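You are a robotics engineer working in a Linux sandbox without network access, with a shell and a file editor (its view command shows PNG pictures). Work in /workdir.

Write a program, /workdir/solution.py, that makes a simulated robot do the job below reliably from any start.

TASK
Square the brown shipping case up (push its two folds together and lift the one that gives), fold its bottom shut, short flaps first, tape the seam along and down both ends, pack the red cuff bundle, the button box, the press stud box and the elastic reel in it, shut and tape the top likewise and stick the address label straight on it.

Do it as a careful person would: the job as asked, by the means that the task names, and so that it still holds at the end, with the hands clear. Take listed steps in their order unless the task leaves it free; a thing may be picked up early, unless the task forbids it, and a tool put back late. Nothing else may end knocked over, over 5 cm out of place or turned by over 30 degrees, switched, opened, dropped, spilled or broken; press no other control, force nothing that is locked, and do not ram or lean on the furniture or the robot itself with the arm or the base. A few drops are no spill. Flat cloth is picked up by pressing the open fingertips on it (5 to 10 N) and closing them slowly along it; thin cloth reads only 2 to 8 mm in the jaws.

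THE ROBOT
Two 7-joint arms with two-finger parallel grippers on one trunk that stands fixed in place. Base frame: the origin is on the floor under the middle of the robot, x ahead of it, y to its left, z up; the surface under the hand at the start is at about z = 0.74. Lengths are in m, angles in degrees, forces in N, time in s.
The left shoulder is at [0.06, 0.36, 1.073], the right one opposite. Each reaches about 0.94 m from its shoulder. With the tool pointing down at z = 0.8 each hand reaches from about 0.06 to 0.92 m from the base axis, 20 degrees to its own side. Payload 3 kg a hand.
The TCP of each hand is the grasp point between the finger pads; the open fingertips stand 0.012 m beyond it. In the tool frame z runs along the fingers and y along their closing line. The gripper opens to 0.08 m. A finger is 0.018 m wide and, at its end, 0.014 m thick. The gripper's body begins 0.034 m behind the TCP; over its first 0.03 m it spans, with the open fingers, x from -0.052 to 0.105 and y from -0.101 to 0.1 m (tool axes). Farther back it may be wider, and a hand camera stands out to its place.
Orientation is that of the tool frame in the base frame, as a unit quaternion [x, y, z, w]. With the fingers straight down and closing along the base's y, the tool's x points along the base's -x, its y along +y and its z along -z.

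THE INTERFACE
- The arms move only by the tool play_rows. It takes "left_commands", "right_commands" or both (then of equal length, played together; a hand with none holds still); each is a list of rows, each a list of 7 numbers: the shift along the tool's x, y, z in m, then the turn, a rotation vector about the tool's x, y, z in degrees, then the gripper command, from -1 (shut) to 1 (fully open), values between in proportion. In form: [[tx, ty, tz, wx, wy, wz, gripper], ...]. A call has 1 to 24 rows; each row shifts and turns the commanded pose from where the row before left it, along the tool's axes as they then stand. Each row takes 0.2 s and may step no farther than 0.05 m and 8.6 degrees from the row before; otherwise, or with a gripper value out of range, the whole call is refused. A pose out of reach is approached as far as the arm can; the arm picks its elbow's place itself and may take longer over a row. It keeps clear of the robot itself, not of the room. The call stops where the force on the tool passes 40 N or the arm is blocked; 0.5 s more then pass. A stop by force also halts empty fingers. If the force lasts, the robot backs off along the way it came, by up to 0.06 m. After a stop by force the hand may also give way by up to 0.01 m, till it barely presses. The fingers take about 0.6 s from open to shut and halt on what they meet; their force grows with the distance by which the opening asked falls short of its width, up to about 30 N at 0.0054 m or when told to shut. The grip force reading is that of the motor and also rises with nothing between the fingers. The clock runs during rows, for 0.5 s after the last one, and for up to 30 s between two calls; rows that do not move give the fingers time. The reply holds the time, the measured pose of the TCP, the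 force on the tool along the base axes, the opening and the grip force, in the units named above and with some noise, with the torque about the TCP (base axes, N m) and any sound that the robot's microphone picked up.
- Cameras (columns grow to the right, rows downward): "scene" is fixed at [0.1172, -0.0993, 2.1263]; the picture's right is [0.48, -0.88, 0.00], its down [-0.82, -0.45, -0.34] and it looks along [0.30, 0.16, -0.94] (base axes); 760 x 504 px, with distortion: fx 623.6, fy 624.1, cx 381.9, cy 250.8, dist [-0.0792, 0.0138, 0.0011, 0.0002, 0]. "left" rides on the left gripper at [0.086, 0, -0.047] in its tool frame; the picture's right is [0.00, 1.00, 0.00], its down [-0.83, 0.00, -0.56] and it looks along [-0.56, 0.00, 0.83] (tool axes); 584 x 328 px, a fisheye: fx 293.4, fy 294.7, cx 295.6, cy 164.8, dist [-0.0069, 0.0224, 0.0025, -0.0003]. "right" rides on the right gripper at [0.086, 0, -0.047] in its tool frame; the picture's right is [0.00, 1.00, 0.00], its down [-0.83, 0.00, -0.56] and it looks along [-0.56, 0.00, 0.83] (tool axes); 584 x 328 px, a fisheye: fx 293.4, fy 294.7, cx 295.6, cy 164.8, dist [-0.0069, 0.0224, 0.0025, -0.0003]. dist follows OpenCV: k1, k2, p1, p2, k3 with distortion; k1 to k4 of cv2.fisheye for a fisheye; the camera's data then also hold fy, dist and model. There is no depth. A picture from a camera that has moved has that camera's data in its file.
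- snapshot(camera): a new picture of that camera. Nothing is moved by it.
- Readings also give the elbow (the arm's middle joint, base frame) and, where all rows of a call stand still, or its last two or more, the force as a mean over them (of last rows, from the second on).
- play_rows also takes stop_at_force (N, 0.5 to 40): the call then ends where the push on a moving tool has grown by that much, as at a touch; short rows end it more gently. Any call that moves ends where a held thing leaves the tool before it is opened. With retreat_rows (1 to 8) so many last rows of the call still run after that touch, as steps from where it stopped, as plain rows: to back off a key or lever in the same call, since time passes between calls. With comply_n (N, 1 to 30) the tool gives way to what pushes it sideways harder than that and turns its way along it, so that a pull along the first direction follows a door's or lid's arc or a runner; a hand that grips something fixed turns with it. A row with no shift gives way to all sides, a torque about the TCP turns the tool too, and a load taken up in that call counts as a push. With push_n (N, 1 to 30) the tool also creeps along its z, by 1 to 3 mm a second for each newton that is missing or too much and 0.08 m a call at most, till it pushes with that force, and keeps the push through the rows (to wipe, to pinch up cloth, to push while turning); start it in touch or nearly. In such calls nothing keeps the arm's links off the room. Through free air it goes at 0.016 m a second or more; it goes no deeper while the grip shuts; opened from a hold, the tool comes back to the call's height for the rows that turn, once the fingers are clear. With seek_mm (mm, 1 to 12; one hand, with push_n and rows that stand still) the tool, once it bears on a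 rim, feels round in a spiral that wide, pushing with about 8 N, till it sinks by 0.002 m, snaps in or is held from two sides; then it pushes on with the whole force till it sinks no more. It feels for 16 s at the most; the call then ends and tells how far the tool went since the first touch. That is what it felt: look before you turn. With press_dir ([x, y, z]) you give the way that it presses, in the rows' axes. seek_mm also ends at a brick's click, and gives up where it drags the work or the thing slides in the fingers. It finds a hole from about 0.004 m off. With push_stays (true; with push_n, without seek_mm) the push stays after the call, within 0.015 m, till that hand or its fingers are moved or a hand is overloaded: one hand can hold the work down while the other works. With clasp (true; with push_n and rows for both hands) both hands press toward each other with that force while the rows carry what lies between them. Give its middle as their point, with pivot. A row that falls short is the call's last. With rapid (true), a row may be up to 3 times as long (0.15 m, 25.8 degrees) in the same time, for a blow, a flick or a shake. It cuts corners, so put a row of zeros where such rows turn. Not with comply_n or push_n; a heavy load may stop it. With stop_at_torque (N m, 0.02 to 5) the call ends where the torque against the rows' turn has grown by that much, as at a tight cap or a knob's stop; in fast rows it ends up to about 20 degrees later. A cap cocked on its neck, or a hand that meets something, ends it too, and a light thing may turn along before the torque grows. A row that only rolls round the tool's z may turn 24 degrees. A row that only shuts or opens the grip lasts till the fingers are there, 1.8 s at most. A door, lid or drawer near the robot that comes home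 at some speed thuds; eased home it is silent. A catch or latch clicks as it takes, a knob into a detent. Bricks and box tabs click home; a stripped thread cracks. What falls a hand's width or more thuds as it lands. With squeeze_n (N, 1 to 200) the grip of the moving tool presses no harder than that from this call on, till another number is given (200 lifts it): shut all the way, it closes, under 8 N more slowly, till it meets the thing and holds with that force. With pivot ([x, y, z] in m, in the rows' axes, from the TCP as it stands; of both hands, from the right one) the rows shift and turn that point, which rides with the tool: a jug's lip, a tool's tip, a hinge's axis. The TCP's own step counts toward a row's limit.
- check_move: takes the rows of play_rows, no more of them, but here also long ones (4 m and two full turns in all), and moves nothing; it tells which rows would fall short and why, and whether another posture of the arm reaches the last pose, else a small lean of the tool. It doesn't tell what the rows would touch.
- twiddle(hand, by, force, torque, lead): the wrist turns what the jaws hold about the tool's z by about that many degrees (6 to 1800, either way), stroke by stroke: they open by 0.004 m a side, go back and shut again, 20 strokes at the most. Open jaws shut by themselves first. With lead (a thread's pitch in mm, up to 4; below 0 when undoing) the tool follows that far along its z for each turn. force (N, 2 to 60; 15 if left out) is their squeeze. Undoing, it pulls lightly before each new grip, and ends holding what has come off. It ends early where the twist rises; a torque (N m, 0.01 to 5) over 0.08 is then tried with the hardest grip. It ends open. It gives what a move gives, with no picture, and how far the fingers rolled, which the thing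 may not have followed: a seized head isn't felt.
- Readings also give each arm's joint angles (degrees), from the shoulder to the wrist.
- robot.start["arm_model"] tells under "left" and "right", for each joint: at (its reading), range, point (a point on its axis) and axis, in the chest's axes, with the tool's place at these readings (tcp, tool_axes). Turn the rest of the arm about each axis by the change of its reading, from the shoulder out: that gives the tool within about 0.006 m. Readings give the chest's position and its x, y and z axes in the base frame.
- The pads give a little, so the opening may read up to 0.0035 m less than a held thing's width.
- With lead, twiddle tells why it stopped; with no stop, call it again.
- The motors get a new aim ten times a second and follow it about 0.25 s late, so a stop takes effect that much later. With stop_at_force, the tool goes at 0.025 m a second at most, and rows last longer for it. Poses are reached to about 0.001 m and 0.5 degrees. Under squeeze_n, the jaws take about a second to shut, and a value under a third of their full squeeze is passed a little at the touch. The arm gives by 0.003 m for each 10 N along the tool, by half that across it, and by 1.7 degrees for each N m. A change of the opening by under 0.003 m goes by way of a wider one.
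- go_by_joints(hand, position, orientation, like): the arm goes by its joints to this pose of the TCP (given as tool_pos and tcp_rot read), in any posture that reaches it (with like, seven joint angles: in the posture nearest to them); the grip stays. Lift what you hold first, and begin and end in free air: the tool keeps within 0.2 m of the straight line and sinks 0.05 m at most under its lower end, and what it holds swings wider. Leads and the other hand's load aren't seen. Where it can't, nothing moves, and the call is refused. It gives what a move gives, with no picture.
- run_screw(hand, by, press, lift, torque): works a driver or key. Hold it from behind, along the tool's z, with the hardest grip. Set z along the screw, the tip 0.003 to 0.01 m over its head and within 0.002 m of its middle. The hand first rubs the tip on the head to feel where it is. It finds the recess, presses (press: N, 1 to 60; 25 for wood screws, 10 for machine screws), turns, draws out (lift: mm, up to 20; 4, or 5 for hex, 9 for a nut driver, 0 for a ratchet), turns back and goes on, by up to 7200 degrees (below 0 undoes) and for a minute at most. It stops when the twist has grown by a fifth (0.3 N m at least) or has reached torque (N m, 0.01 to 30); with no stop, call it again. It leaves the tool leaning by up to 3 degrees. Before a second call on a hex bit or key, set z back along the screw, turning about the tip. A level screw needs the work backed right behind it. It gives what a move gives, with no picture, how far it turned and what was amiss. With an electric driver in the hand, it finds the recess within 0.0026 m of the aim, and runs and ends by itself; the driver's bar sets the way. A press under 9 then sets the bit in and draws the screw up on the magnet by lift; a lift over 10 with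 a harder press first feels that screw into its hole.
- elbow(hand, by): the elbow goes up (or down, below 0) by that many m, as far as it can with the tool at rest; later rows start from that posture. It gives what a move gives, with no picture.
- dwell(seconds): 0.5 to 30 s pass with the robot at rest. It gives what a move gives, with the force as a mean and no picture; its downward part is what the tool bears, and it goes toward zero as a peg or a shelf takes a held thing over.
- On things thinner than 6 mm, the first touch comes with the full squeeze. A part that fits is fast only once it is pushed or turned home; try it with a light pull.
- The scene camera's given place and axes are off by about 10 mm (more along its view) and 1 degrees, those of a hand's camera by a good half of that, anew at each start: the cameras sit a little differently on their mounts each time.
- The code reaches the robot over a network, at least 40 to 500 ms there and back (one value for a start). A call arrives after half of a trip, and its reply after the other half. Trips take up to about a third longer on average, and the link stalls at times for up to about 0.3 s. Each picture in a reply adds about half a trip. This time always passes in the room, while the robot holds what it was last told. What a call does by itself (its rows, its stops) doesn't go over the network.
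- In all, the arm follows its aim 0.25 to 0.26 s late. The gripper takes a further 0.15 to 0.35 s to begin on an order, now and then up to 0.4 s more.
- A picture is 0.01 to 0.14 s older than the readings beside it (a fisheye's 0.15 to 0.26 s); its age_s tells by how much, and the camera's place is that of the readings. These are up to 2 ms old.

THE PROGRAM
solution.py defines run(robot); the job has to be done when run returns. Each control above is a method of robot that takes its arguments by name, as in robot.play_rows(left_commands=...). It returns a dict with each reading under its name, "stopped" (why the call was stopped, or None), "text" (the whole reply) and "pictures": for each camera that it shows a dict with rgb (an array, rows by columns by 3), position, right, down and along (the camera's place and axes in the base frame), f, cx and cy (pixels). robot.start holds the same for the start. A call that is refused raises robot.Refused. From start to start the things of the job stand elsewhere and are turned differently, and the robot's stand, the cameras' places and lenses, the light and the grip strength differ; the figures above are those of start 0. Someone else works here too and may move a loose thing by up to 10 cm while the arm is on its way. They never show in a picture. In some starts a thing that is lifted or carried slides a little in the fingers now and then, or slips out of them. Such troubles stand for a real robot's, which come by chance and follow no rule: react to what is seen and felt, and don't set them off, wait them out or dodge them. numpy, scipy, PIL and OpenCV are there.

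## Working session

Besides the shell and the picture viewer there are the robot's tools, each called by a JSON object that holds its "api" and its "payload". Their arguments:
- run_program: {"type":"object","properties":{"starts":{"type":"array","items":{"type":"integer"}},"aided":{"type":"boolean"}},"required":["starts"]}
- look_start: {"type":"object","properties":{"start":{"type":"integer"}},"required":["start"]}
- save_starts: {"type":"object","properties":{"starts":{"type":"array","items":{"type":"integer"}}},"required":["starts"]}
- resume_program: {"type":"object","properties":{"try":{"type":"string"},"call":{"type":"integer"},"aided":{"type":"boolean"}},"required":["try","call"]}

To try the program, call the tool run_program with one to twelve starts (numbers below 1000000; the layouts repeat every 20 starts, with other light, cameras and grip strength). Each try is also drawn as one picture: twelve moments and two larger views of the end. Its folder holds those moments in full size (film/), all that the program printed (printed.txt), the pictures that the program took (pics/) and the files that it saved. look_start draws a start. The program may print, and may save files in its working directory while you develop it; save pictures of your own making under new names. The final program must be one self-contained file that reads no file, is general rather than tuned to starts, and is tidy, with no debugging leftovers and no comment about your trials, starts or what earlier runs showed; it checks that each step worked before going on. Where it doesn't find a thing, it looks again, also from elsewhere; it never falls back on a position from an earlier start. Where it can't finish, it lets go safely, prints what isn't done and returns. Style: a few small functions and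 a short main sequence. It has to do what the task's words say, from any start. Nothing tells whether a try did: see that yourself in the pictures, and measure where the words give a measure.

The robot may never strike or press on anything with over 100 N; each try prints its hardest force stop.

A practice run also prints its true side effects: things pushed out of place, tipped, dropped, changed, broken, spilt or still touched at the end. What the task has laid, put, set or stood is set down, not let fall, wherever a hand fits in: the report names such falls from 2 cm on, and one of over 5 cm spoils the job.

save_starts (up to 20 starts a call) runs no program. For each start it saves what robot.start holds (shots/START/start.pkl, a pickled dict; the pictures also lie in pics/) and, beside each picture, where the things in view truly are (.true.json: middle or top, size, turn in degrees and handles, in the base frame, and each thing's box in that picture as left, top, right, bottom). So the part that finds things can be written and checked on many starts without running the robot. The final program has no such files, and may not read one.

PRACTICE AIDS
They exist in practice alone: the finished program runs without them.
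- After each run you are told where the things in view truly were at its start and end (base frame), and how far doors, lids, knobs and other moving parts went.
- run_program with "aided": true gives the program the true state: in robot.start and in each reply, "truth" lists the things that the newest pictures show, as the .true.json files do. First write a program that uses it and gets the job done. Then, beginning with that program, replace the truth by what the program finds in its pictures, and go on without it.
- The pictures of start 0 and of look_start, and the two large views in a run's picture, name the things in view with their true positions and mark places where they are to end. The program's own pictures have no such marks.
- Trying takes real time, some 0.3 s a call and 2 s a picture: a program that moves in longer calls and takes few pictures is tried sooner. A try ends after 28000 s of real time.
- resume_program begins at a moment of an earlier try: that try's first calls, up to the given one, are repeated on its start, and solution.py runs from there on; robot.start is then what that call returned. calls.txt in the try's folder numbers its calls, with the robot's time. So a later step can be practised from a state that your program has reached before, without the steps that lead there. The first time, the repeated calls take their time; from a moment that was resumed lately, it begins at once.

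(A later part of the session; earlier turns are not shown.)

{"api": "run_program", "payload": {"starts": [103,106,108,109,114,115,116,119,105,107,117,118]}}

```text
start 103: the program ran to its end; ended at 1546 s after 626 calls; force stops 0; side effects: none; picture: runs/054_start103/film.png
truly, at the start (base frame, m): brown shipping case middle [0.507, -0.087, 0.742], turned -72.0 degrees; red cuff bundle middle [0.684, 0.283, 0.762], turned -162.0 degrees; brown shipping case inside top [0.465, -0.1, 0.818], turned -72.0 degrees; button box middle [0.648, 0.406, 0.762], turned -78.0 degrees; press stud box middle [0.566, 0.381, 0.764], turned -70.0 degrees; elastic reel middle [0.603, 0.252, 0.766], turned -164.0 degrees; address label middle [0.853, -0.254, 0.815], turned -96.0 degrees; brown shipping case back top flap middle [0.638, -0.202, 0.751], turned to 0.0 degrees (shut 90.0, open 0.0); brown shipping case back wall middle [0.554, -0.229, 0.751], turned to 178.0 degrees (shut 90.0, open 0.0); brown shipping case front top flap middle [0.592, -0.059, 0.742], turned to 0.0 degrees (shut 90.0, open 0.0); brown shipping case left top flap middle [0.578, -0.027, 0.748], turned to 0.0 degrees (shut 90.0, open 0.0); grey trims tray middle [0.627, 0.326, 0.748], turned -164.0 degrees; brown shipping case left wall middle [0.497, -0.053, 0.748], turned to 2.0 degrees (shut 90.0, open 0.0); brown shipping case back bottom flap middle [0.469, -0.257, 0.751], turned to 0.0 degrees (shut 90.0, open 0.0); label feeder middle [0.878, -0.257, 0.777], turned -96.0 degrees; brown shipping case front bottom flap middle [0.423, -0.114, 0.742], turned to 0.0 degrees (shut 90.0, open 0.0)
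truly, at the end (base frame, m): brown shipping case middle [0.613, -0.034, 0.792], turned -165.0 degrees; address label middle [0.591, 0.075, 0.845], turned -75.0 degrees; red tape gun middle [0.591, -0.44, 0.769], turned 8.0 degrees; grey trims tray middle [0.627, 0.327, 0.748], turned -164.0 degrees
truly, parts that move: brown shipping case back top flap turns from 90 (shut) to 0 (open) degrees: 0 at the start, -114.1 to 90.3 on the way, 90.1 at the end; brown shipping case back wall turns from 90 (shut) to 0 (open) degrees: 178 at the start, 45 to 178 on the way, 90.1 at the end; brown shipping case front top flap turns from 90 (shut) to 0 (open) degrees: 0 at the start, -119.7 to 90.3 on the way, 90.1 at the end; brown shipping case left top flap turns from 90 (shut) to 0 (open) degrees: 0 at the start, -110.9 to 136.5 on the way, 89.8 at the end; brown shipping case left wall turns from 90 (shut) to 0 (open) degrees: 2 at the start, 2 to 135 on the way, 89.9 at the end; brown shipping case back bottom flap turns from 90 (shut) to 0 (open) degrees: 0 at the start, -102 to 90.3 on the way, 90 at the end; brown shipping case front bottom flap turns from 90 (shut) to 0 (open) degrees: 0 at the start, -105.9 to 90.3 on the way, 90 at the end; brown shipping case left bottom flap turns from 90 (shut) to 0 (open) degrees: 0 at the start, 0 to 143.5 on the way, 89.7 at the end
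Trying to pack the button box: stopped in row 8 (left hand): the held thing left the tool; the commanded pose is now the measured one
The case is packed, taped and labelled.

start 106: the program ran to its end; ended at 1250 s after 588 calls; force stops 0; side effects: none; picture: runs/054_start106/film.png
truly, at the start (base frame, m): brown shipping case middle [0.48, 0.116, 0.742], turned -92.0 degrees; red cuff bundle middle [0.576, 0.482, 0.762], turned -53.0 degrees; brown shipping case inside top [0.435, 0.118, 0.818], turned -92.0 degrees; button box middle [0.472, 0.409, 0.762], turned 31.0 degrees; press stud box middle [0.521, 0.339, 0.764], turned 39.0 degrees; elastic reel middle [0.631, 0.416, 0.766], turned -55.0 degrees; address label middle [0.807, -0.215, 0.815], turned -89.0 degrees; brown shipping case back top flap middle [0.563, -0.037, 0.751], turned to 0.0 degrees (shut 90.0, open 0.0); brown shipping case back wall middle [0.474, -0.034, 0.751], turned to 178.0 degrees (shut 90.0, open 0.0); grey trims tray middle [0.553, 0.415, 0.748], turned -55.0 degrees; brown shipping case back bottom flap middle [0.386, -0.03, 0.751], turned to 0.0 degrees (shut 90.0, open 0.0); brown shipping case front top flap middle [0.569, 0.113, 0.742], turned to 0.0 degrees (shut 90.0, open 0.0); brown shipping case left top flap middle [0.566, 0.148, 0.748], turned to 0.0 degrees (shut 90.0, open 0.0); brown shipping case left wall middle [0.481, 0.151, 0.748], turned to 2.0 degrees (shut 90.0, open 0.0); brown shipping case front bottom flap middle [0.391, 0.119, 0.742], turned to 0.0 degrees (shut 90.0, open 0.0); brown shipping case left bottom flap middle [0.396, 0.154, 0.748], turned to 0.0 degrees (shut 90.0, open 0.0)
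truly, at the end (base frame, m): brown shipping case middle [0.563, 0.144, 0.792], turned 15.0 degrees; address label middle [0.579, 0.107, 0.845], turned -75.0 degrees; red tape gun middle [0.559, -0.395, 0.769], turned 26.0 degrees; grey trims tray middle [0.553, 0.415, 0.748], turned -55.0 degrees; brown shipping case front top flap middle [0.573, 0.107, 0.843], turned to 90.2 degrees (shut 90.0, open 0.0)
truly, parts that move: brown shipping case back top flap turns from 90 (shut) to 0 (open) degrees: 0 at the start, -114.6 to 90.3 on the way, 89.8 at the end; brown shipping case back wall turns from 90 (shut) to 0 (open) degrees: 178 at the start, 45.3 to 178 on the way, 90.1 at the end; brown shipping case back bottom flap turns from 90 (shut) to 0 (open) degrees: 0 at the start, -104.4 to 90.3 on the way, 90 at the end; brown shipping case front top flap turns from 90 (shut) to 0 (open) degrees: 0 at the start, -115.1 to 90.3 on the way, 90.2 at the end; brown shipping case left top flap turns from 90 (shut) to 0 (open) degrees: 0 at the start, -111.4 to 136.5 on the way, 89.9 at the end; brown shipping case left wall turns from 90 (shut) to 0 (open) degrees: 2 at the start, 2 to 134.7 on the way, 89.9 at the end; brown shipping case front bottom flap turns from 90 (shut) to 0 (open) degrees: 0 at the start, -103.1 to 90.3 on the way, 90 at the end; brown shipping case left bottom flap turns from 90 (shut) to 0 (open) degrees: 0 at the start, 0 to 139.4 on the way, 89.7 at the end
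The case is packed, taped and labelled.

start 108: the program ran to its end; ended at 1218 s after 577 calls; force stops 0; side effects: none; picture: runs/054_start108/film.png
truly, at the start (base frame, m): brown shipping case middle [0.577, 0.064, 0.742], turned -65.0 degrees; red cuff bundle middle [0.553, 0.466, 0.762], turned 49.0 degrees; brown shipping case inside top [0.537, 0.044, 0.818], turned -65.0 degrees; button box middle [0.647, 0.378, 0.762], turned 133.0 degrees; press stud box middle [0.705, 0.44, 0.764], turned 141.0 degrees; elastic reel middle [0.607, 0.533, 0.766], turned 47.0 degrees; address label middle [0.833, -0.115, 0.815], turned -101.0 degrees; brown shipping case back wall middle [0.641, -0.072, 0.751], turned to 178.0 degrees (shut 90.0, open 0.0); brown shipping case back top flap middle [0.721, -0.034, 0.751], turned to 0.0 degrees (shut 90.0, open 0.0); brown shipping case front top flap middle [0.657, 0.102, 0.742], turned to 0.0 degrees (shut 90.0, open 0.0); brown shipping case left wall middle [0.562, 0.095, 0.748], turned to 2.0 degrees (shut 90.0, open 0.0); brown shipping case left top flap middle [0.639, 0.132, 0.748], turned to 0.0 degrees (shut 90.0, open 0.0); brown shipping case back bottom flap middle [0.561, -0.11, 0.751], turned to 0.0 degrees (shut 90.0, open 0.0); brown shipping case front bottom flap middle [0.497, 0.026, 0.742], turned to 0.0 degrees (shut 90.0, open 0.0); brown shipping case left bottom flap middle [0.485, 0.059, 0.748], turned to 0.0 degrees (shut 90.0, open 0.0); label feeder middle [0.858, -0.12, 0.777], turned -101.0 degrees
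truly, at the end (base frame, m): brown shipping case middle [0.584, 0.139, 0.792], turned 15.0 degrees; address label middle [0.599, 0.107, 0.845], turned -75.0 degrees; red tape gun middle [0.626, -0.366, 0.769], turned -13.0 degrees; grey trims tray middle [0.624, 0.457, 0.748], turned 47.0 degrees; brown shipping case front top flap middle [0.594, 0.103, 0.843], turned to 90.2 degrees (shut 90.0, open 0.0)
truly, parts that move: brown shipping case back wall turns from 90 (shut) to 0 (open) degrees: 178 at the start, 45 to 178 on the way, 90.1 at the end; brown shipping case back top flap turns from 90 (shut) to 0 (open) degrees: 0 at the start, -115.3 to 90.3 on the way, 89.8 at the end; brown shipping case front top flap turns from 90 (shut) to 0 (open) degrees: 0 at the start, -116 to 90.3 on the way, 90.2 at the end; brown shipping case left wall turns from 90 (shut) to 0 (open) degrees: 2 at the start, 2 to 135 on the way, 89.9 at the end; brown shipping case left top flap turns from 90 (shut) to 0 (open) degrees: 0 at the start, -110.6 to 136.4 on the way, 89.9 at the end; brown shipping case back bottom flap turns from 90 (shut) to 0 (open) degrees: 0 at the start, -103.9 to 90.3 on the way, 90 at the end; brown shipping case front bottom flap turns from 90 (shut) to 0 (open) degrees: 0 at the start, -104.5 to 90.3 on the way, 90 at the end; brown shipping case left bottom flap turns from 90 (shut) to 0 (open) degrees: 0 at the start, 0 to 138.4 on the way, 89.7 at the end
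The case is packed, taped and labelled.

start 109: the program ran to its end; ended at 1296 s after 580 calls; force stops 0; side effects: none; picture: runs/054_start109/film.png
truly, at the start (base frame, m): red cuff bundle middle [0.453, 0.423, 0.762], turned 112.0 degrees; brown shipping case inside top [0.541, 0.203, 0.818], turned -87.0 degrees; button box middle [0.574, 0.467, 0.762], turned -164.0 degrees; press stud box middle [0.545, 0.547, 0.764], turned -156.0 degrees; elastic reel middle [0.417, 0.501, 0.766], turned 110.0 degrees; address label middle [0.764, -0.12, 0.815], turned -86.0 degrees; brown shipping case back bottom flap middle [0.505, 0.051, 0.751], turned to 0.0 degrees (shut 90.0, open 0.0); grey trims tray middle [0.494, 0.482, 0.748], turned 110.0 degrees; brown shipping case left bottom flap middle [0.499, 0.236, 0.748], turned to 0.0 degrees (shut 90.0, open 0.0); brown shipping case front bottom flap middle [0.497, 0.201, 0.742], turned to 0.0 degrees (shut 90.0, open 0.0); brown shipping case back wall middle [0.593, 0.056, 0.751], turned to 178.0 degrees (shut 90.0, open 0.0); brown shipping case left wall middle [0.584, 0.24, 0.748], turned to 2.0 degrees (shut 90.0, open 0.0); brown shipping case back top flap middle [0.682, 0.06, 0.751], turned to 0.0 degrees (shut 90.0, open 0.0); brown shipping case left top flap middle [0.669, 0.245, 0.748], turned to 0.0 degrees (shut 90.0, open 0.0); brown shipping case front top flap middle [0.675, 0.21, 0.742], turned to 0.0 degrees (shut 90.0, open 0.0)
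truly, at the end (base frame, m): brown shipping case middle [0.572, 0.131, 0.792], turned 15.0 degrees; address label middle [0.583, 0.091, 0.845], turned -75.0 degrees; red tape gun middle [0.548, -0.325, 0.769], turned -3.0 degrees; grey trims tray middle [0.494, 0.482, 0.748], turned 110.0 degrees; brown shipping case front top flap middle [0.582, 0.095, 0.843], turned to 90.2 degrees (shut 90.0, open 0.0)
truly, parts that move: brown shipping case back bottom flap turns from 90 (shut) to 0 (open) degrees: 0 at the start, -102.7 to 90.3 on the way, 90 at the end; brown shipping case left bottom flap turns from 90 (shut) to 0 (open) degrees: 0 at the start, 0 to 140.6 on the way, 89.7 at the end; brown shipping case front bottom flap turns from 90 (shut) to 0 (open) degrees: 0 at the start, -105 to 90.3 on the way, 90 at the end; brown shipping case back wall turns from 90 (shut) to 0 (open) degrees: 178 at the start, 45 to 178 on the way, 90.1 at the end; brown shipping case left wall turns from 90 (shut) to 0 (open) degrees: 2 at the start, 2 to 135 on the way, 89.9 at the end; brown shipping case back top flap turns from 90 (shut) to 0 (open) degrees: 0 at the start, -116.1 to 90.3 on the way, 89.9 at the end; brown shipping case left top flap turns from 90 (shut) to 0 (open) degrees: 0 at the start, -110.9 to 136.4 on the way, 89.9 at the end; brown shipping case front top flap turns from 90 (shut) to 0 (open) degrees: 0 at the start, -116.1 to 90.3 on the way, 90.2 at the end
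The case is packed, taped and labelled.

start 114: the program ran to its end; ended at 1523 s after 630 calls; force stops 0; side effects: none; picture: runs/054_start114/film.png
truly, at the start (base frame, m): brown shipping case middle [0.492, 0.071, 0.742], turned -50.0 degrees; red cuff bundle middle [0.447, 0.366, 0.762], turned 80.0 degrees; brown shipping case inside top [0.458, 0.043, 0.818], turned -50.0 degrees; button box middle [0.573, 0.339, 0.762], turned 164.0 degrees; press stud box middle [0.59, 0.423, 0.764], turned 172.0 degrees; elastic reel middle [0.458, 0.452, 0.766], turned 78.0 degrees; address label middle [0.784, -0.246, 0.815], turned -119.0 degrees; brown shipping case back bottom flap middle [0.521, -0.101, 0.751], turned to 0.0 degrees (shut 90.0, open 0.0); brown shipping case back wall middle [0.589, -0.043, 0.751], turned to 178.0 degrees (shut 90.0, open 0.0); brown shipping case front bottom flap middle [0.424, 0.014, 0.742], turned to 0.0 degrees (shut 90.0, open 0.0); brown shipping case left bottom flap middle [0.405, 0.044, 0.748], turned to 0.0 degrees (shut 90.0, open 0.0); brown shipping case left wall middle [0.47, 0.098, 0.748], turned to 2.0 degrees (shut 90.0, open 0.0); grey trims tray middle [0.513, 0.395, 0.748], turned 78.0 degrees; brown shipping case back top flap middle [0.657, 0.014, 0.751], turned to 0.0 degrees (shut 90.0, open 0.0); brown shipping case front top flap middle [0.56, 0.129, 0.742], turned to 0.0 degrees (shut 90.0, open 0.0); brown shipping case left top flap middle [0.535, 0.153, 0.748], turned to 0.0 degrees (shut 90.0, open 0.0)
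truly, at the end (base frame, m): brown shipping case middle [0.607, 0.16, 0.792], turned 15.0 degrees; address label middle [0.617, 0.122, 0.845], turned -75.0 degrees; red tape gun middle [0.529, -0.344, 0.769], turned -11.0 degrees; grey trims tray middle [0.513, 0.395, 0.748], turned 78.0 degrees; brown shipping case front top flap middle [0.616, 0.123, 0.843], turned to 90.2 degrees (shut 90.0, open 0.0)
truly, parts that move: brown shipping case back bottom flap turns from 90 (shut) to 0 (open) degrees: 0 at the start, -102.1 to 90.3 on the way, 90 at the end; brown shipping case back wall turns from 90 (shut) to 0 (open) degrees: 178 at the start, 45 to 178 on the way, 90.1 at the end; brown shipping case front bottom flap turns from 90 (shut) to 0 (open) degrees: 0 at the start, -105.7 to 90.3 on the way, 90 at the end; brown shipping case left bottom flap turns from 90 (shut) to 0 (open) degrees: 0 at the start, 0 to 139.4 on the way, 89.7 at the end; brown shipping case left wall turns from 90 (shut) to 0 (open) degrees: 2 at the start, 2 to 135 on the way, 89.9 at the end; brown shipping case back top flap turns from 90 (shut) to 0 (open) degrees: 0 at the start, -113.3 to 90.3 on the way, 89.8 at the end; brown shipping case front top flap turns from 90 (shut) to 0 (open) degrees: 0 at the start, -117.5 to 90.3 on the way, 90.2 at the end; brown shipping case left top flap turns from 90 (shut) to 0 (open) degrees: 0 at the start, -113.5 to 136.4 on the way, 89.9 at the end
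Trying to pack the press stud box: the press stud box did not go in
The case is packed, taped and labelled.

start 115: the program ran to its end; ended at 1391 s after 572 calls; force stops 0; side effects: none; picture: runs/054_start115/film.png
truly, at the start (base frame, m): brown shipping case middle [0.522, 0.045, 0.742], turned -101.0 degrees; red cuff bundle middle [0.52, 0.424, 0.762], turned 75.0 degrees; brown shipping case inside top [0.478, 0.053, 0.818], turned -101.0 degrees; button box middle [0.642, 0.388, 0.762], turned 159.0 degrees; press stud box middle [0.666, 0.469, 0.764], turned 167.0 degrees; elastic reel middle [0.537, 0.509, 0.766], turned 73.0 degrees; address label middle [0.853, -0.194, 0.815], turned -78.0 degrees; grey trims tray middle [0.587, 0.448, 0.748], turned 73.0 degrees; brown shipping case back bottom flap middle [0.407, -0.086, 0.751], turned to 0.0 degrees (shut 90.0, open 0.0); brown shipping case back wall middle [0.494, -0.102, 0.751], turned to 178.0 degrees (shut 90.0, open 0.0); brown shipping case front bottom flap middle [0.435, 0.062, 0.742], turned to 0.0 degrees (shut 90.0, open 0.0); brown shipping case left bottom flap middle [0.445, 0.095, 0.748], turned to 0.0 degrees (shut 90.0, open 0.0); brown shipping case back top flap middle [0.581, -0.119, 0.751], turned to 0.0 degrees (shut 90.0, open 0.0); brown shipping case left wall middle [0.529, 0.08, 0.748], turned to 2.0 degrees (shut 90.0, open 0.0); brown shipping case front top flap middle [0.609, 0.029, 0.742], turned to 0.0 degrees (shut 90.0, open 0.0); brown shipping case left top flap middle [0.612, 0.064, 0.748], turned to 0.0 degrees (shut 90.0, open 0.0)
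truly, at the end (base frame, m): brown shipping case middle [0.576, 0.136, 0.792], turned 15.0 degrees; elastic reel middle [0.53, 0.412, 0.766], turned 73.0 degrees; address label middle [0.587, 0.097, 0.845], turned -75.0 degrees; red tape gun middle [0.604, -0.365, 0.769], turned 28.0 degrees; grey trims tray middle [0.587, 0.448, 0.748], turned 73.0 degrees; brown shipping case front top flap middle [0.586, 0.099, 0.843], turned to 90.2 degrees (shut 90.0, open 0.0)
truly, parts that move: brown shipping case back bottom flap turns from 90 (shut) to 0 (open) degrees: 0 at the start, -102.8 to 90.3 on the way, 90 at the end; brown shipping case back wall turns from 90 (shut) to 0 (open) degrees: 178 at the start, 45 to 178 on the way, 90.1 at the end; brown shipping case front bottom flap turns from 90 (shut) to 0 (open) degrees: 0 at the start, -105.3 to 90.3 on the way, 90 at the end; brown shipping case left bottom flap turns from 90 (shut) to 0 (open) degrees: 0 at the start, 0 to 137.5 on the way, 89.7 at the end; brown shipping case back top flap turns from 90 (shut) to 0 (open) degrees: 0 at the start, -112 to 90.3 on the way, 89.8 at the end; brown shipping case left wall turns from 90 (shut) to 0 (open) degrees: 2 at the start, 2 to 135 on the way, 89.9 at the end; brown shipping case front top flap turns from 90 (shut) to 0 (open) degrees: 0 at the start, -123.3 to 90.3 on the way, 90.2 at the end; brown shipping case left top flap turns from 90 (shut) to 0 (open) degrees: 0 at the start, -111.1 to 136.4 on the way, 89.9 at the end
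Trying to pack the elastic reel: the fingers missed the elastic reel
The case is packed, taped and labelled.

start 116: the program ran to its end; ended at 1304 s after 571 calls; force stops 0; side effects: none; picture: runs/054_start116/film.png
truly, at the start (base frame, m): brown shipping case middle [0.516, 0.172, 0.742], turned -93.0 degrees; red cuff bundle middle [0.603, 0.479, 0.762], turned -92.0 degrees; brown shipping case inside top [0.472, 0.175, 0.818], turned -93.0 degrees; button box middle [0.476, 0.487, 0.762], turned -8.0 degrees; press stud box middle [0.47, 0.402, 0.764], turned 0.0 degrees; elastic reel middle [0.605, 0.393, 0.766], turned -94.0 degrees; address label middle [0.833, -0.207, 0.815], turned -98.0 degrees; brown shipping case back top flap middle [0.596, 0.017, 0.751], turned to 0.0 degrees (shut 90.0, open 0.0); brown shipping case back wall middle [0.507, 0.023, 0.751], turned to 178.0 degrees (shut 90.0, open 0.0); grey trims tray middle [0.543, 0.441, 0.748], turned -94.0 degrees; brown shipping case front top flap middle [0.605, 0.167, 0.742], turned to 0.0 degrees (shut 90.0, open 0.0); brown shipping case back bottom flap middle [0.418, 0.028, 0.751], turned to 0.0 degrees (shut 90.0, open 0.0); brown shipping case left top flap middle [0.603, 0.202, 0.748], turned to 0.0 degrees (shut 90.0, open 0.0); brown shipping case left wall middle [0.518, 0.207, 0.748], turned to 2.0 degrees (shut 90.0, open 0.0); shipping case leaflet middle [0.872, 0.125, 0.873], turned -103.0 degrees; brown shipping case front bottom flap middle [0.427, 0.178, 0.742], turned to 0.0 degrees (shut 90.0, open 0.0)
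truly, at the end (base frame, m): brown shipping case middle [0.581, -0.029, 0.792], turned -165.0 degrees; address label middle [0.557, 0.085, 0.845], turned -75.0 degrees; red tape gun middle [0.559, -0.309, 0.769], turned -4.0 degrees; grey trims tray middle [0.543, 0.441, 0.748], turned -94.0 degrees
truly, parts that move: brown shipping case back top flap turns from 90 (shut) to 0 (open) degrees: 0 at the start, -114.9 to 90.3 on the way, 90.2 at the end; brown shipping case back wall turns from 90 (shut) to 0 (open) degrees: 178 at the start, 45 to 178 on the way, 90.1 at the end; brown shipping case front top flap turns from 90 (shut) to 0 (open) degrees: 0 at the start, -115.3 to 90.3 on the way, 90.1 at the end; brown shipping case back bottom flap turns from 90 (shut) to 0 (open) degrees: 0 at the start, -103.1 to 90.3 on the way, 90 at the end; brown shipping case left top flap turns from 90 (shut) to 0 (open) degrees: 0 at the start, -109.9 to 136.4 on the way, 89.9 at the end; brown shipping case left wall turns from 90 (shut) to 0 (open) degrees: 2 at the start, 2 to 135 on the way, 89.9 at the end; brown shipping case front bottom flap turns from 90 (shut) to 0 (open) degrees: 0 at the start, -105.4 to 90.3 on the way, 90 at the end; brown shipping case left bottom flap turns from 90 (shut) to 0 (open) degrees: 0 at the start, 0 to 141 on the way, 89.7 at the end
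The case is packed, taped and labelled.

start 119: the program ran to its end; ended at 1415 s after 580 calls; force stops 0; side effects: none; picture: runs/054_start119/film.png
truly, at the start (base frame, m): brown shipping case middle [0.697, -0.041, 0.742], turned -88.0 degrees; red cuff bundle middle [0.638, 0.291, 0.762], turned 79.0 degrees; brown shipping case inside top [0.653, -0.043, 0.818], turned -88.0 degrees; button box middle [0.762, 0.262, 0.762], turned 163.0 degrees; press stud box middle [0.781, 0.345, 0.764], turned 171.0 degrees; elastic reel middle [0.65, 0.376, 0.766], turned 77.0 degrees; address label middle [0.931, -0.274, 0.815], turned -83.0 degrees; brown shipping case back bottom flap middle [0.614, -0.194, 0.751], turned to 0.0 degrees (shut 90.0, open 0.0); brown shipping case front bottom flap middle [0.608, -0.044, 0.742], turned to 0.0 degrees (shut 90.0, open 0.0); brown shipping case left bottom flap middle [0.611, -0.009, 0.748], turned to 0.0 degrees (shut 90.0, open 0.0); brown shipping case back wall middle [0.703, -0.191, 0.751], turned to 178.0 degrees (shut 90.0, open 0.0); brown shipping case left wall middle [0.696, -0.006, 0.748], turned to 2.0 degrees (shut 90.0, open 0.0); grey trims tray middle [0.704, 0.319, 0.748], turned 77.0 degrees; brown shipping case back top flap middle [0.792, -0.187, 0.751], turned to 0.0 degrees (shut 90.0, open 0.0); brown shipping case front top flap middle [0.786, -0.037, 0.742], turned to 0.0 degrees (shut 90.0, open 0.0); brown shipping case left top flap middle [0.781, -0.002, 0.748], turned to 0.0 degrees (shut 90.0, open 0.0)
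truly, at the end (base frame, m): brown shipping case middle [0.631, -0.023, 0.792], turned -165.0 degrees; address label middle [0.604, 0.085, 0.845], turned -75.0 degrees; red tape gun middle [0.708, -0.496, 0.769], turned 8.0 degrees
truly, parts that move: brown shipping case back bottom flap turns from 90 (shut) to 0 (open) degrees: 0 at the start, -103.5 to 90.3 on the way, 90 at the end; brown shipping case front bottom flap turns from 90 (shut) to 0 (open) degrees: 0 at the start, -104.2 to 90.3 on the way, 90 at the end; brown shipping case left bottom flap turns from 90 (shut) to 0 (open) degrees: 0 at the start, 0 to 142 on the way, 89.7 at the end; brown shipping case back wall turns from 90 (shut) to 0 (open) degrees: 178 at the start, 45 to 178 on the way, 90.1 at the end; brown shipping case left wall turns from 90 (shut) to 0 (open) degrees: 2 at the start, 2 to 135 on the way, 89.9 at the end; brown shipping case back top flap turns from 90 (shut) to 0 (open) degrees: 0 at the start, -121.6 to 90.3 on the way, 90.1 at the end; brown shipping case front top flap turns from 90 (shut) to 0 (open) degrees: 0 at the start, -112.1 to 90.3 on the way, 90.1 at the end; brown shipping case left top flap turns from 90 (shut) to 0 (open) degrees: 0 at the start, -110.8 to 136.3 on the way, 89.8 at the end
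The case is packed, taped and labelled.

start 105: the program ran to its end; ended at 1273 s after 599 calls; force stops 0; side effects: none; picture: runs/054_start105/film.png
truly, at the start (base frame, m): brown shipping case middle [0.459, -0.061, 0.742], turned -95.0 degrees; red cuff bundle middle [0.417, 0.316, 0.762], turned -4.0 degrees; brown shipping case inside top [0.414, -0.058, 0.818], turned -95.0 degrees; button box middle [0.403, 0.189, 0.762], turned 80.0 degrees; press stud box middle [0.488, 0.18, 0.764], turned 88.0 degrees; elastic reel middle [0.503, 0.314, 0.766], turned -6.0 degrees; address label middle [0.744, -0.197, 0.815], turned -90.0 degrees; brown shipping case back wall middle [0.446, -0.211, 0.751], turned to 178.0 degrees (shut 90.0, open 0.0); brown shipping case back top flap middle [0.535, -0.218, 0.751], turned to 0.0 degrees (shut 90.0, open 0.0); brown shipping case back bottom flap middle [0.358, -0.203, 0.751], turned to 0.0 degrees (shut 90.0, open 0.0); brown shipping case front top flap middle [0.547, -0.068, 0.742], turned to 0.0 degrees (shut 90.0, open 0.0); brown shipping case left wall middle [0.461, -0.026, 0.748], turned to 2.0 degrees (shut 90.0, open 0.0); brown shipping case left top flap middle [0.546, -0.033, 0.748], turned to 0.0 degrees (shut 90.0, open 0.0); red tape gun middle [0.535, -0.403, 0.769], turned -6.0 degrees; brown shipping case front bottom flap middle [0.37, -0.054, 0.742], turned to 0.0 degrees (shut 90.0, open 0.0); brown shipping case left bottom flap middle [0.377, -0.019, 0.748], turned to 0.0 degrees (shut 90.0, open 0.0)
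truly, at the end (base frame, m): brown shipping case middle [0.563, -0.09, 0.792], turned -165.0 degrees; address label middle [0.538, 0.021, 0.845], turned -75.0 degrees; red tape gun middle [0.535, -0.405, 0.769], turned -6.0 degrees; grey trims tray middle [0.451, 0.255, 0.748], turned -7.0 degrees
truly, parts that move: brown shipping case back wall turns from 90 (shut) to 0 (open) degrees: 178 at the start, 45.2 to 178 on the way, 90.1 at the end; brown shipping case back top flap turns from 90 (shut) to 0 (open) degrees: 0 at the start, -112.8 to 90.3 on the way, 90.1 at the end; brown shipping case back bottom flap turns from 90 (shut) to 0 (open) degrees: 0 at the start, -103.3 to 90.3 on the way, 90 at the end; brown shipping case front top flap turns from 90 (shut) to 0 (open) degrees: 0 at the start, -116.6 to 90.3 on the way, 90.1 at the end; brown shipping case left wall turns from 90 (shut) to 0 (open) degrees: 2 at the start, 2 to 134.8 on the way, 89.9 at the end; brown shipping case left top flap turns from 90 (shut) to 0 (open) degrees: 0 at the start, -110.8 to 136.5 on the way, 89.8 at the end; brown shipping case front bottom flap turns from 90 (shut) to 0 (open) degrees: 0 at the start, -106.5 to 90.3 on the way, 90 at the end; brown shipping case left bottom flap turns from 90 (shut) to 0 (open) degrees: 0 at the start, 0 to 141.2 on the way, 89.7 at the end
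The case is packed, taped and labelled.

start 107: the program ran to its end; ended at 1607 s after 734 calls; force stops 5, the hardest at 42 N; side effects: trims tray was pushed out of place; picture: runs/054_start107/film.png
truly, at the start (base frame, m): brown shipping case middle [0.504, -0.179, 0.742], turned -78.0 degrees; red cuff bundle middle [0.62, 0.134, 0.762], turned -101.0 degrees; brown shipping case inside top [0.461, -0.189, 0.818], turned -78.0 degrees; button box middle [0.495, 0.162, 0.762], turned -17.0 degrees; press stud box middle [0.476, 0.08, 0.764], turned -9.0 degrees; elastic reel middle [0.607, 0.048, 0.766], turned -103.0 degrees; address label middle [0.788, -0.35, 0.815], turned -97.0 degrees; brown shipping case back wall middle [0.537, -0.326, 0.751], turned to 178.0 degrees (shut 90.0, open 0.0); brown shipping case back bottom flap middle [0.45, -0.345, 0.751], turned to 0.0 degrees (shut 90.0, open 0.0); grey trims tray middle [0.554, 0.106, 0.748], turned -103.0 degrees; brown shipping case back top flap middle [0.623, -0.307, 0.751], turned to 0.0 degrees (shut 90.0, open 0.0); brown shipping case left wall middle [0.497, -0.145, 0.748], turned to 2.0 degrees (shut 90.0, open 0.0); brown shipping case front bottom flap middle [0.418, -0.199, 0.742], turned to 0.0 degrees (shut 90.0, open 0.0); brown shipping case left bottom flap middle [0.414, -0.163, 0.748], turned to 0.0 degrees (shut 90.0, open 0.0); brown shipping case front top flap middle [0.591, -0.16, 0.742], turned to 0.0 degrees (shut 90.0, open 0.0); brown shipping case left top flap middle [0.58, -0.127, 0.748], turned to 0.0 degrees (shut 90.0, open 0.0)
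truly, at the end (base frame, m): brown shipping case middle [0.507, -0.303, 0.792], turned 135.0 degrees; address label middle [0.787, -0.351, 0.815], turned -96.0 degrees; brown shipping case front top flap middle [0.534, -0.277, 0.843], turned to 90.3 degrees (shut 90.0, open 0.0); brown shipping case left top flap middle [0.613, -0.302, 0.839], turned to 90.1 degrees (shut 90.0, open 0.0); brown shipping case back top flap middle [0.589, -0.222, 0.843], turned to 90.1 degrees (shut 90.0, open 0.0); brown shipping case right top flap middle [0.51, -0.197, 0.839], turned to 90.1 degrees (shut 90.0, open 0.0); brown shipping case left wall middle [0.64, -0.329, 0.792], turned to 89.9 degrees (shut 90.0, open 0.0); red tape gun middle [0.607, -0.556, 0.769], turned 13.0 degrees; brown shipping case right wall middle [0.483, -0.17, 0.792], turned to 89.9 degrees (shut 90.0, open 0.0); brown shipping case back wall middle [0.617, -0.196, 0.792], turned to 90.1 degrees (shut 90.0, open 0.0)
truly, parts that move: brown shipping case back wall turns from 90 (shut) to 0 (open) degrees: 178 at the start, 45 to 178 on the way, 90.1 at the end; brown shipping case back bottom flap turns from 90 (shut) to 0 (open) degrees: 0 at the start, -101.9 to 90.3 on the way, 90 at the end; brown shipping case back top flap turns from 90 (shut) to 0 (open) degrees: 0 at the start, -113.8 to 90.3 on the way, 90.1 at the end; brown shipping case left wall turns from 90 (shut) to 0 (open) degrees: 2 at the start, 2 to 135 on the way, 89.9 at the end; brown shipping case front bottom flap turns from 90 (shut) to 0 (open) degrees: 0 at the start, -105.9 to 90.3 on the way, 90 at the end; brown shipping case left bottom flap turns from 90 (shut) to 0 (open) degrees: 0 at the start, 0 to 141.1 on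 the way, 89.7 at the end; brown shipping case front top flap turns from 90 (shut) to 0 (open) degrees: 0 at the start, -118.3 to 90.3 on the way, 90.3 at the end; brown shipping case left top flap turns from 90 (shut) to 0 (open) degrees: 0 at the start, -111 to 136.4 on the way, 90.1 at the end
Trying to pack the button box: a pose was out of reach
Trying to stick the address label on: stopped in row 5 (right hand): the force on the tool passed its limit at 41 N (the readings are from after the stop); the commanded pose is now the measured one
Trying to stick the address label on: stopped in row 5 (right hand): the force on the tool passed its limit at 41 N (the readings are from after the stop); the commanded pose is now the measured one
Trying to stick the address label on: stopped in row 5 (right hand): the force on the tool passed its limit at 40 N (the readings are from after the stop); the commanded pose is now the measured one
Trying to stick the address label on: stopped in row 5 (right hand): the force on the tool passed its limit at 40 N (the readings are from after the stop); the commanded pose is now the measured one
Trying to stick the address label on: stopped in row 5 (right hand): the force on the tool passed its limit at 42 N (the readings are from after the stop); the commanded pose is now the measured one
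Not done: stick the address label on

start 117: the program ran to its end; ended at 1415 s after 630 calls; force stops 0; side effects: none; picture: runs/054_start117/film.png
truly, at the start (base frame, m): brown shipping case middle [0.414, 0.015, 0.742], turned -87.0 degrees; red cuff bundle middle [0.425, 0.416, 0.762], turned -11.0 degrees; brown shipping case inside top [0.37, 0.013, 0.818], turned -87.0 degrees; button box middle [0.396, 0.291, 0.762], turned 73.0 degrees; press stud box middle [0.479, 0.272, 0.764], turned 81.0 degrees; elastic reel middle [0.51, 0.403, 0.766], turned -13.0 degrees; address label middle [0.746, -0.107, 0.815], turned -119.0 degrees; grey trims tray middle [0.453, 0.35, 0.748], turned -13.0 degrees; brown shipping case back wall middle [0.421, -0.135, 0.751], turned to 178.0 degrees (shut 90.0, open 0.0); brown shipping case left wall middle [0.413, 0.05, 0.748], turned to 2.0 degrees (shut 90.0, open 0.0); brown shipping case front bottom flap middle [0.326, 0.01, 0.742], turned to 0.0 degrees (shut 90.0, open 0.0); brown shipping case left bottom flap middle [0.328, 0.046, 0.748], turned to 0.0 degrees (shut 90.0, open 0.0); brown shipping case back bottom flap middle [0.333, -0.139, 0.751], turned to 0.0 degrees (shut 90.0, open 0.0); brown shipping case front top flap middle [0.503, 0.019, 0.742], turned to 0.0 degrees (shut 90.0, open 0.0); brown shipping case left top flap middle [0.498, 0.054, 0.748], turned to 0.0 degrees (shut 90.0, open 0.0); brown shipping case back top flap middle [0.51, -0.131, 0.751], turned to 0.0 degrees (shut 90.0, open 0.0)
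truly, at the end (base frame, m): brown shipping case middle [0.556, -0.017, 0.792], turned -164.0 degrees; address label middle [0.534, 0.093, 0.845], turned -75.0 degrees; red tape gun middle [0.465, -0.356, 0.769], turned -6.0 degrees; grey trims tray middle [0.438, 0.352, 0.748], turned -18.0 degrees; brown shipping case back top flap middle [0.526, 0.095, 0.843], turned to 90.1 degrees (shut 90.0, open 0.0)
truly, parts that move: brown shipping case back wall turns from 90 (shut) to 0 (open) degrees: 178 at the start, 50.4 to 178 on the way, 90.1 at the end; brown shipping case left wall turns from 90 (shut) to 0 (open) degrees: 2 at the start, 2 to 129.6 on the way, 89.9 at the end; brown shipping case front bottom flap turns from 90 (shut) to 0 (open) degrees: 0 at the start, -105.5 to 90.3 on the way, 90 at the end; brown shipping case left bottom flap turns from 90 (shut) to 0 (open) degrees: 0 at the start, 0 to 140.5 on the way, 89.7 at the end; brown shipping case back bottom flap turns from 90 (shut) to 0 (open) degrees: 0 at the start, -103.3 to 90.3 on the way, 90 at the end; brown shipping case front top flap turns from 90 (shut) to 0 (open) degrees: 0 at the start, -116.1 to 90.3 on the way, 90.1 at the end; brown shipping case left top flap turns from 90 (shut) to 0 (open) degrees: 0 at the start, -110.6 to 136.4 on the way, 89.8 at the end; brown shipping case back top flap turns from 90 (shut) to 0 (open) degrees: 0 at the start, -114.8 to 90.3 on the way, 90.1 at the end
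Trying to pack the button box: the button box is not where I saw it
The case is packed, taped and labelled.

start 118: the program ran to its end; ended at 1281 s after 602 calls; force stops 0; side effects: none; picture: runs/054_start118/film.png
truly, at the start (base frame, m): brown shipping case middle [0.509, -0.11, 0.742], turned -73.0 degrees; red cuff bundle middle [0.613, 0.259, 0.762], turned -4.0 degrees; brown shipping case inside top [0.467, -0.123, 0.818], turned -73.0 degrees; button box middle [0.599, 0.132, 0.762], turned 80.0 degrees; press stud box middle [0.684, 0.122, 0.764], turned 88.0 degrees; elastic reel middle [0.7, 0.256, 0.766], turned -6.0 degrees; address label middle [0.798, -0.282, 0.815], turned -110.0 degrees; brown shipping case back wall middle [0.553, -0.253, 0.751], turned to 178.0 degrees (shut 90.0, open 0.0); brown shipping case back bottom flap middle [0.468, -0.279, 0.751], turned to 0.0 degrees (shut 90.0, open 0.0); grey trims tray middle [0.649, 0.197, 0.748], turned -6.0 degrees; brown shipping case back top flap middle [0.638, -0.227, 0.751], turned to 0.0 degrees (shut 90.0, open 0.0); brown shipping case front bottom flap middle [0.424, -0.136, 0.742], turned to 0.0 degrees (shut 90.0, open 0.0); brown shipping case left wall middle [0.499, -0.076, 0.748], turned to 2.0 degrees (shut 90.0, open 0.0); brown shipping case left bottom flap middle [0.418, -0.101, 0.748], turned to 0.0 degrees (shut 90.0, open 0.0); brown shipping case front top flap middle [0.594, -0.084, 0.742], turned to 0.0 degrees (shut 90.0, open 0.0); brown shipping case left top flap middle [0.58, -0.052, 0.748], turned to 0.0 degrees (shut 90.0, open 0.0)
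truly, at the end (base frame, m): brown shipping case middle [0.576, -0.155, 0.792], turned -165.0 degrees; address label middle [0.551, -0.044, 0.845], turned -76.0 degrees; red tape gun middle [0.569, -0.553, 0.769], turned -1.0 degrees; brown shipping case front top flap middle [0.566, -0.118, 0.843], turned to 90.1 degrees (shut 90.0, open 0.0); brown shipping case right top flap middle [0.485, -0.1, 0.839], turned to 89.8 degrees (shut 90.0, open 0.0)
truly, parts that move: brown shipping case back wall turns from 90 (shut) to 0 (open) degrees: 178 at the start, 51.6 to 178 on the way, 90.1 at the end; brown shipping case back bottom flap turns from 90 (shut) to 0 (open) degrees: 0 at the start, -103.1 to 90.3 on the way, 90 at the end; brown shipping case back top flap turns from 90 (shut) to 0 (open) degrees: 0 at the start, -114.8 to 90.3 on the way, 90.1 at the end; brown shipping case front bottom flap turns from 90 (shut) to 0 (open) degrees: 0 at the start, -105.2 to 90.3 on the way, 90 at the end; brown shipping case left wall turns from 90 (shut) to 0 (open) degrees: 2 at the start, 2 to 128.4 on the way, 89.9 at the end; brown shipping case left bottom flap turns from 90 (shut) to 0 (open) degrees: 0 at the start, 0 to 140.3 on the way, 89.7 at the end; brown shipping case front top flap turns from 90 (shut) to 0 (open) degrees: 0 at the start, -116.7 to 90.3 on the way, 90.1 at the end; brown shipping case left top flap turns from 90 (shut) to 0 (open) degrees: 0 at the start, -110.3 to 136.5 on the way, 89.8 at the end
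The case is packed, taped and labelled.
```

```bash
cd /workdir; grep -A22 "#9 " runs/054_start115/log.txt | grep -v "edges" | cut -c1-170; echo; grep -v "fit \|edges\|roll" runs/054_start107/log.txt | cut -c1-200 | sed -n '28,200p'
```

```text
#9 pack the elastic reel (call 337, t 836)
  best of 12: 330 16 cpu 0
  refit elastic reel tint 1.00 [-0.0004 -0.0006  1.625 ]
TROUBLE Trying to pack the elastic reel: the fingers missed the elastic reel ['pack:1547', 'pick:1523', 'check:26'] call 345
    fit measure [ 0.538  0.061 30.875 89.938] 0.39
  case [ 0.5454  0.0644 29.    ] skew 90 flaps -63 -69 moved 1  | 
#10 fold the top shut (call 368, t 895)
    fit measure [ 0.545  0.062 28.25  89.75 ] 0.54
  case [ 0.5444  0.0644 28.75  ] skew 90 flaps -61 -66 moved 1  | 
    fit measure [ 0.552  0.053 29.125 89.75 ] 0.67
  case [ 0.5447  0.0656 28.25  ] skew 90 flaps 85 -71 moved 1  | 
#11 tape the top (call 392, t 1008)
  refit tray tint 0.93 [ 0.0017 -0.     -0.    ]
  refit tape gun tint 0.98 [-0.0003 -0.0017  0.75  ]
  best of 492: [   0.594     0.0621 -180.    ] 7 cpu 2
    fit measure [ 0.546  0.064 28.    90.125] 0.96

  case [  0.5626  -0.1763 -29.875 ] skew 90 flaps 83 45 moved 2  | 
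  case [   0.6552   -0.116  -179.875 ] skew 89 flaps 84 44 moved 3  | 
  end view 269
  end view 274
#4 turn the case over (call 275, t 598)
  best of 422: [  0.594   -0.2421 -15.    ] 10 cpu 1
  case [   0.6573   -0.117  -179.5   ] skew 88 flaps 90 90 moved 2  | 
  case [  0.5932  -0.2417 -15.375 ] skew 88 flaps 90 90 moved 1  | 
  case [  0.593   -0.2394 -15.625 ] skew 90 flaps -1 1 moved 2  | 
#5 open the top (call 312, t 679)
  best of 732: [  0.514   -0.2021 -30.    ] -6 cpu 5
  best of 18: [  0.514   -0.2021 -22.5   ] -2 cpu 1
  best of 18: [  0.514   -0.2021 -22.5   ] -2 cpu 1
  best of 18: [  0.514   -0.2021 -22.5   ] -2 cpu 1
  best of 16: ('right', 180, 180, 0) 16 cpu 0
  case [  0.513   -0.2008 -22.375 ] skew 90 flaps 0 -0 moved 2  | 
  case [  0.5149  -0.2041 -22.5   ] skew 91 flaps 0 -64 moved 4  | 
  case [  0.5149  -0.2041 -22.75  ] skew 90 flaps -62 -70 moved 0  | 
#6 pack the red cuff bundle (call 353, t 790)
  best of 2: 180 -8 cpu 0
#7 pack the button box (call 368, t 823)
  best of 2: 180 1 cpu 0
TROUBLE Trying to pack the button box: a pose was out of reach ['pack:1560', 'release:1537', 'by:504', 'go:483', 'move:479'] call 383
  case [  0.5144  -0.2041 -22.875 ] skew 90 flaps -61 -70 moved 0  | 
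#8 pack the press stud box (call 394, t 875)
  best of 2: 180 16 cpu 0
#9 pack the elastic reel (call 408, t 904)
  best of 12: 210 10 cpu 0
#10 fold the top shut (call 423, t 937)
  case [  0.5156  -0.2041 -23.25  ] skew 90 flaps -60 -62 moved 1  | 
  case [  0.5148  -0.2046 -23.125 ] skew 90 flaps 83 -69 moved 1  | 
#11 tape the top (call 448, t 1046)
  best of 492: [   0.674    -0.2021 -180.    ] -24 cpu 1
  best of 27: [  0.674   -0.1821 172.5   ] -24 cpu 0
  best of 27: [  0.664   -0.1921 176.25  ] -24 cpu 0
  best of 27: [  0.664   -0.2021 176.25  ] -24 cpu 0
  case [  0.5147  -0.2045 -23.25  ] skew 90 flaps 85 43 moved 0  | 
  case [  0.6633  -0.2021 176.25  ] skew 90 flaps 84 43 moved 1  | 
  end view 549
  end view 554
#12 stick the address label on (call 555, t 1254)
  best of 552: [  0.554   -0.2416 135.    ] 7 cpu 2
  case [  0.6628  -0.2018 176.375 ] skew 90 flaps 90 90 moved 1  | 
  case [  0.5564  -0.2421 134.75  ] skew 90 flaps 90 90 moved 2  | 
TROUBLE Trying to stick the address label on: stopped in row 5 (right hand): the force on the tool passed its limit at 41 N (the readings are from after the stop); the commanded pose is now the measur
  case [  0.567   -0.2516 134.375 ] skew 90 flaps 90 90 moved 14  | 
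  best of 552: [  0.554   -0.2416 135.    ] 9 cpu 1
  case [  0.5674  -0.2519 134.25  ] skew 89 flaps 90 90 moved 1  | 
  case [  0.554   -0.2418 134.875 ] skew 90 flaps 90 90 moved 0  | 
TROUBLE Trying to stick the address label on: stopped in row 5 (right hand): the force on the tool passed its limit at 41 N (the readings are from after the stop); the commanded pose is now the measur
  case [  0.5674  -0.2544 133.75  ] skew 90 flaps 90 90 moved 18  | 
  best of 552: [  0.554   -0.2416 135.    ] 9 cpu 1
  case [  0.5679  -0.2544 133.75  ] skew 90 flaps 90 90 moved 1  | 
  case [  0.5536  -0.2413 134.625 ] skew 90 flaps 90 90 moved 1  | 
TROUBLE Trying to stick the address label on: stopped in row 5 (right hand): the force on the tool passed its limit at 40 N (the readings are from after the stop); the commanded pose is now the measur
  case [  0.5538  -0.2413 134.75  ] skew 90 flaps 90 90 moved 0  | 
  best of 552: [  0.5538  -0.2413 134.75  ] 13 cpu 1
  case [  0.5538  -0.2416 134.75  ] skew 90 flaps 90 90 moved 0  | 
TROUBLE Trying to stick the address label on: stopped in row 5 (right hand): the force on the tool passed its limit at 40 N (the readings are from after the stop); the commanded pose is now the measur
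  case [  0.5536  -0.2413 134.75  ] skew 90 flaps 90 90 moved 0  | 
  best of 552: [  0.5536  -0.2413 134.75  ] 13 cpu 1
  case [  0.5536  -0.2413 134.75  ] skew 90 flaps 90 90 moved 0  | 
TROUBLE Trying to stick the address label on: stopped in row 5 (right hand): the force on the tool passed its limit at 42 N (the readings are from after the stop); the commanded pose is now the measur
SAID Not done: stick the address label on  call 733
end 733 1606.6 grip 0.1 0.1
```

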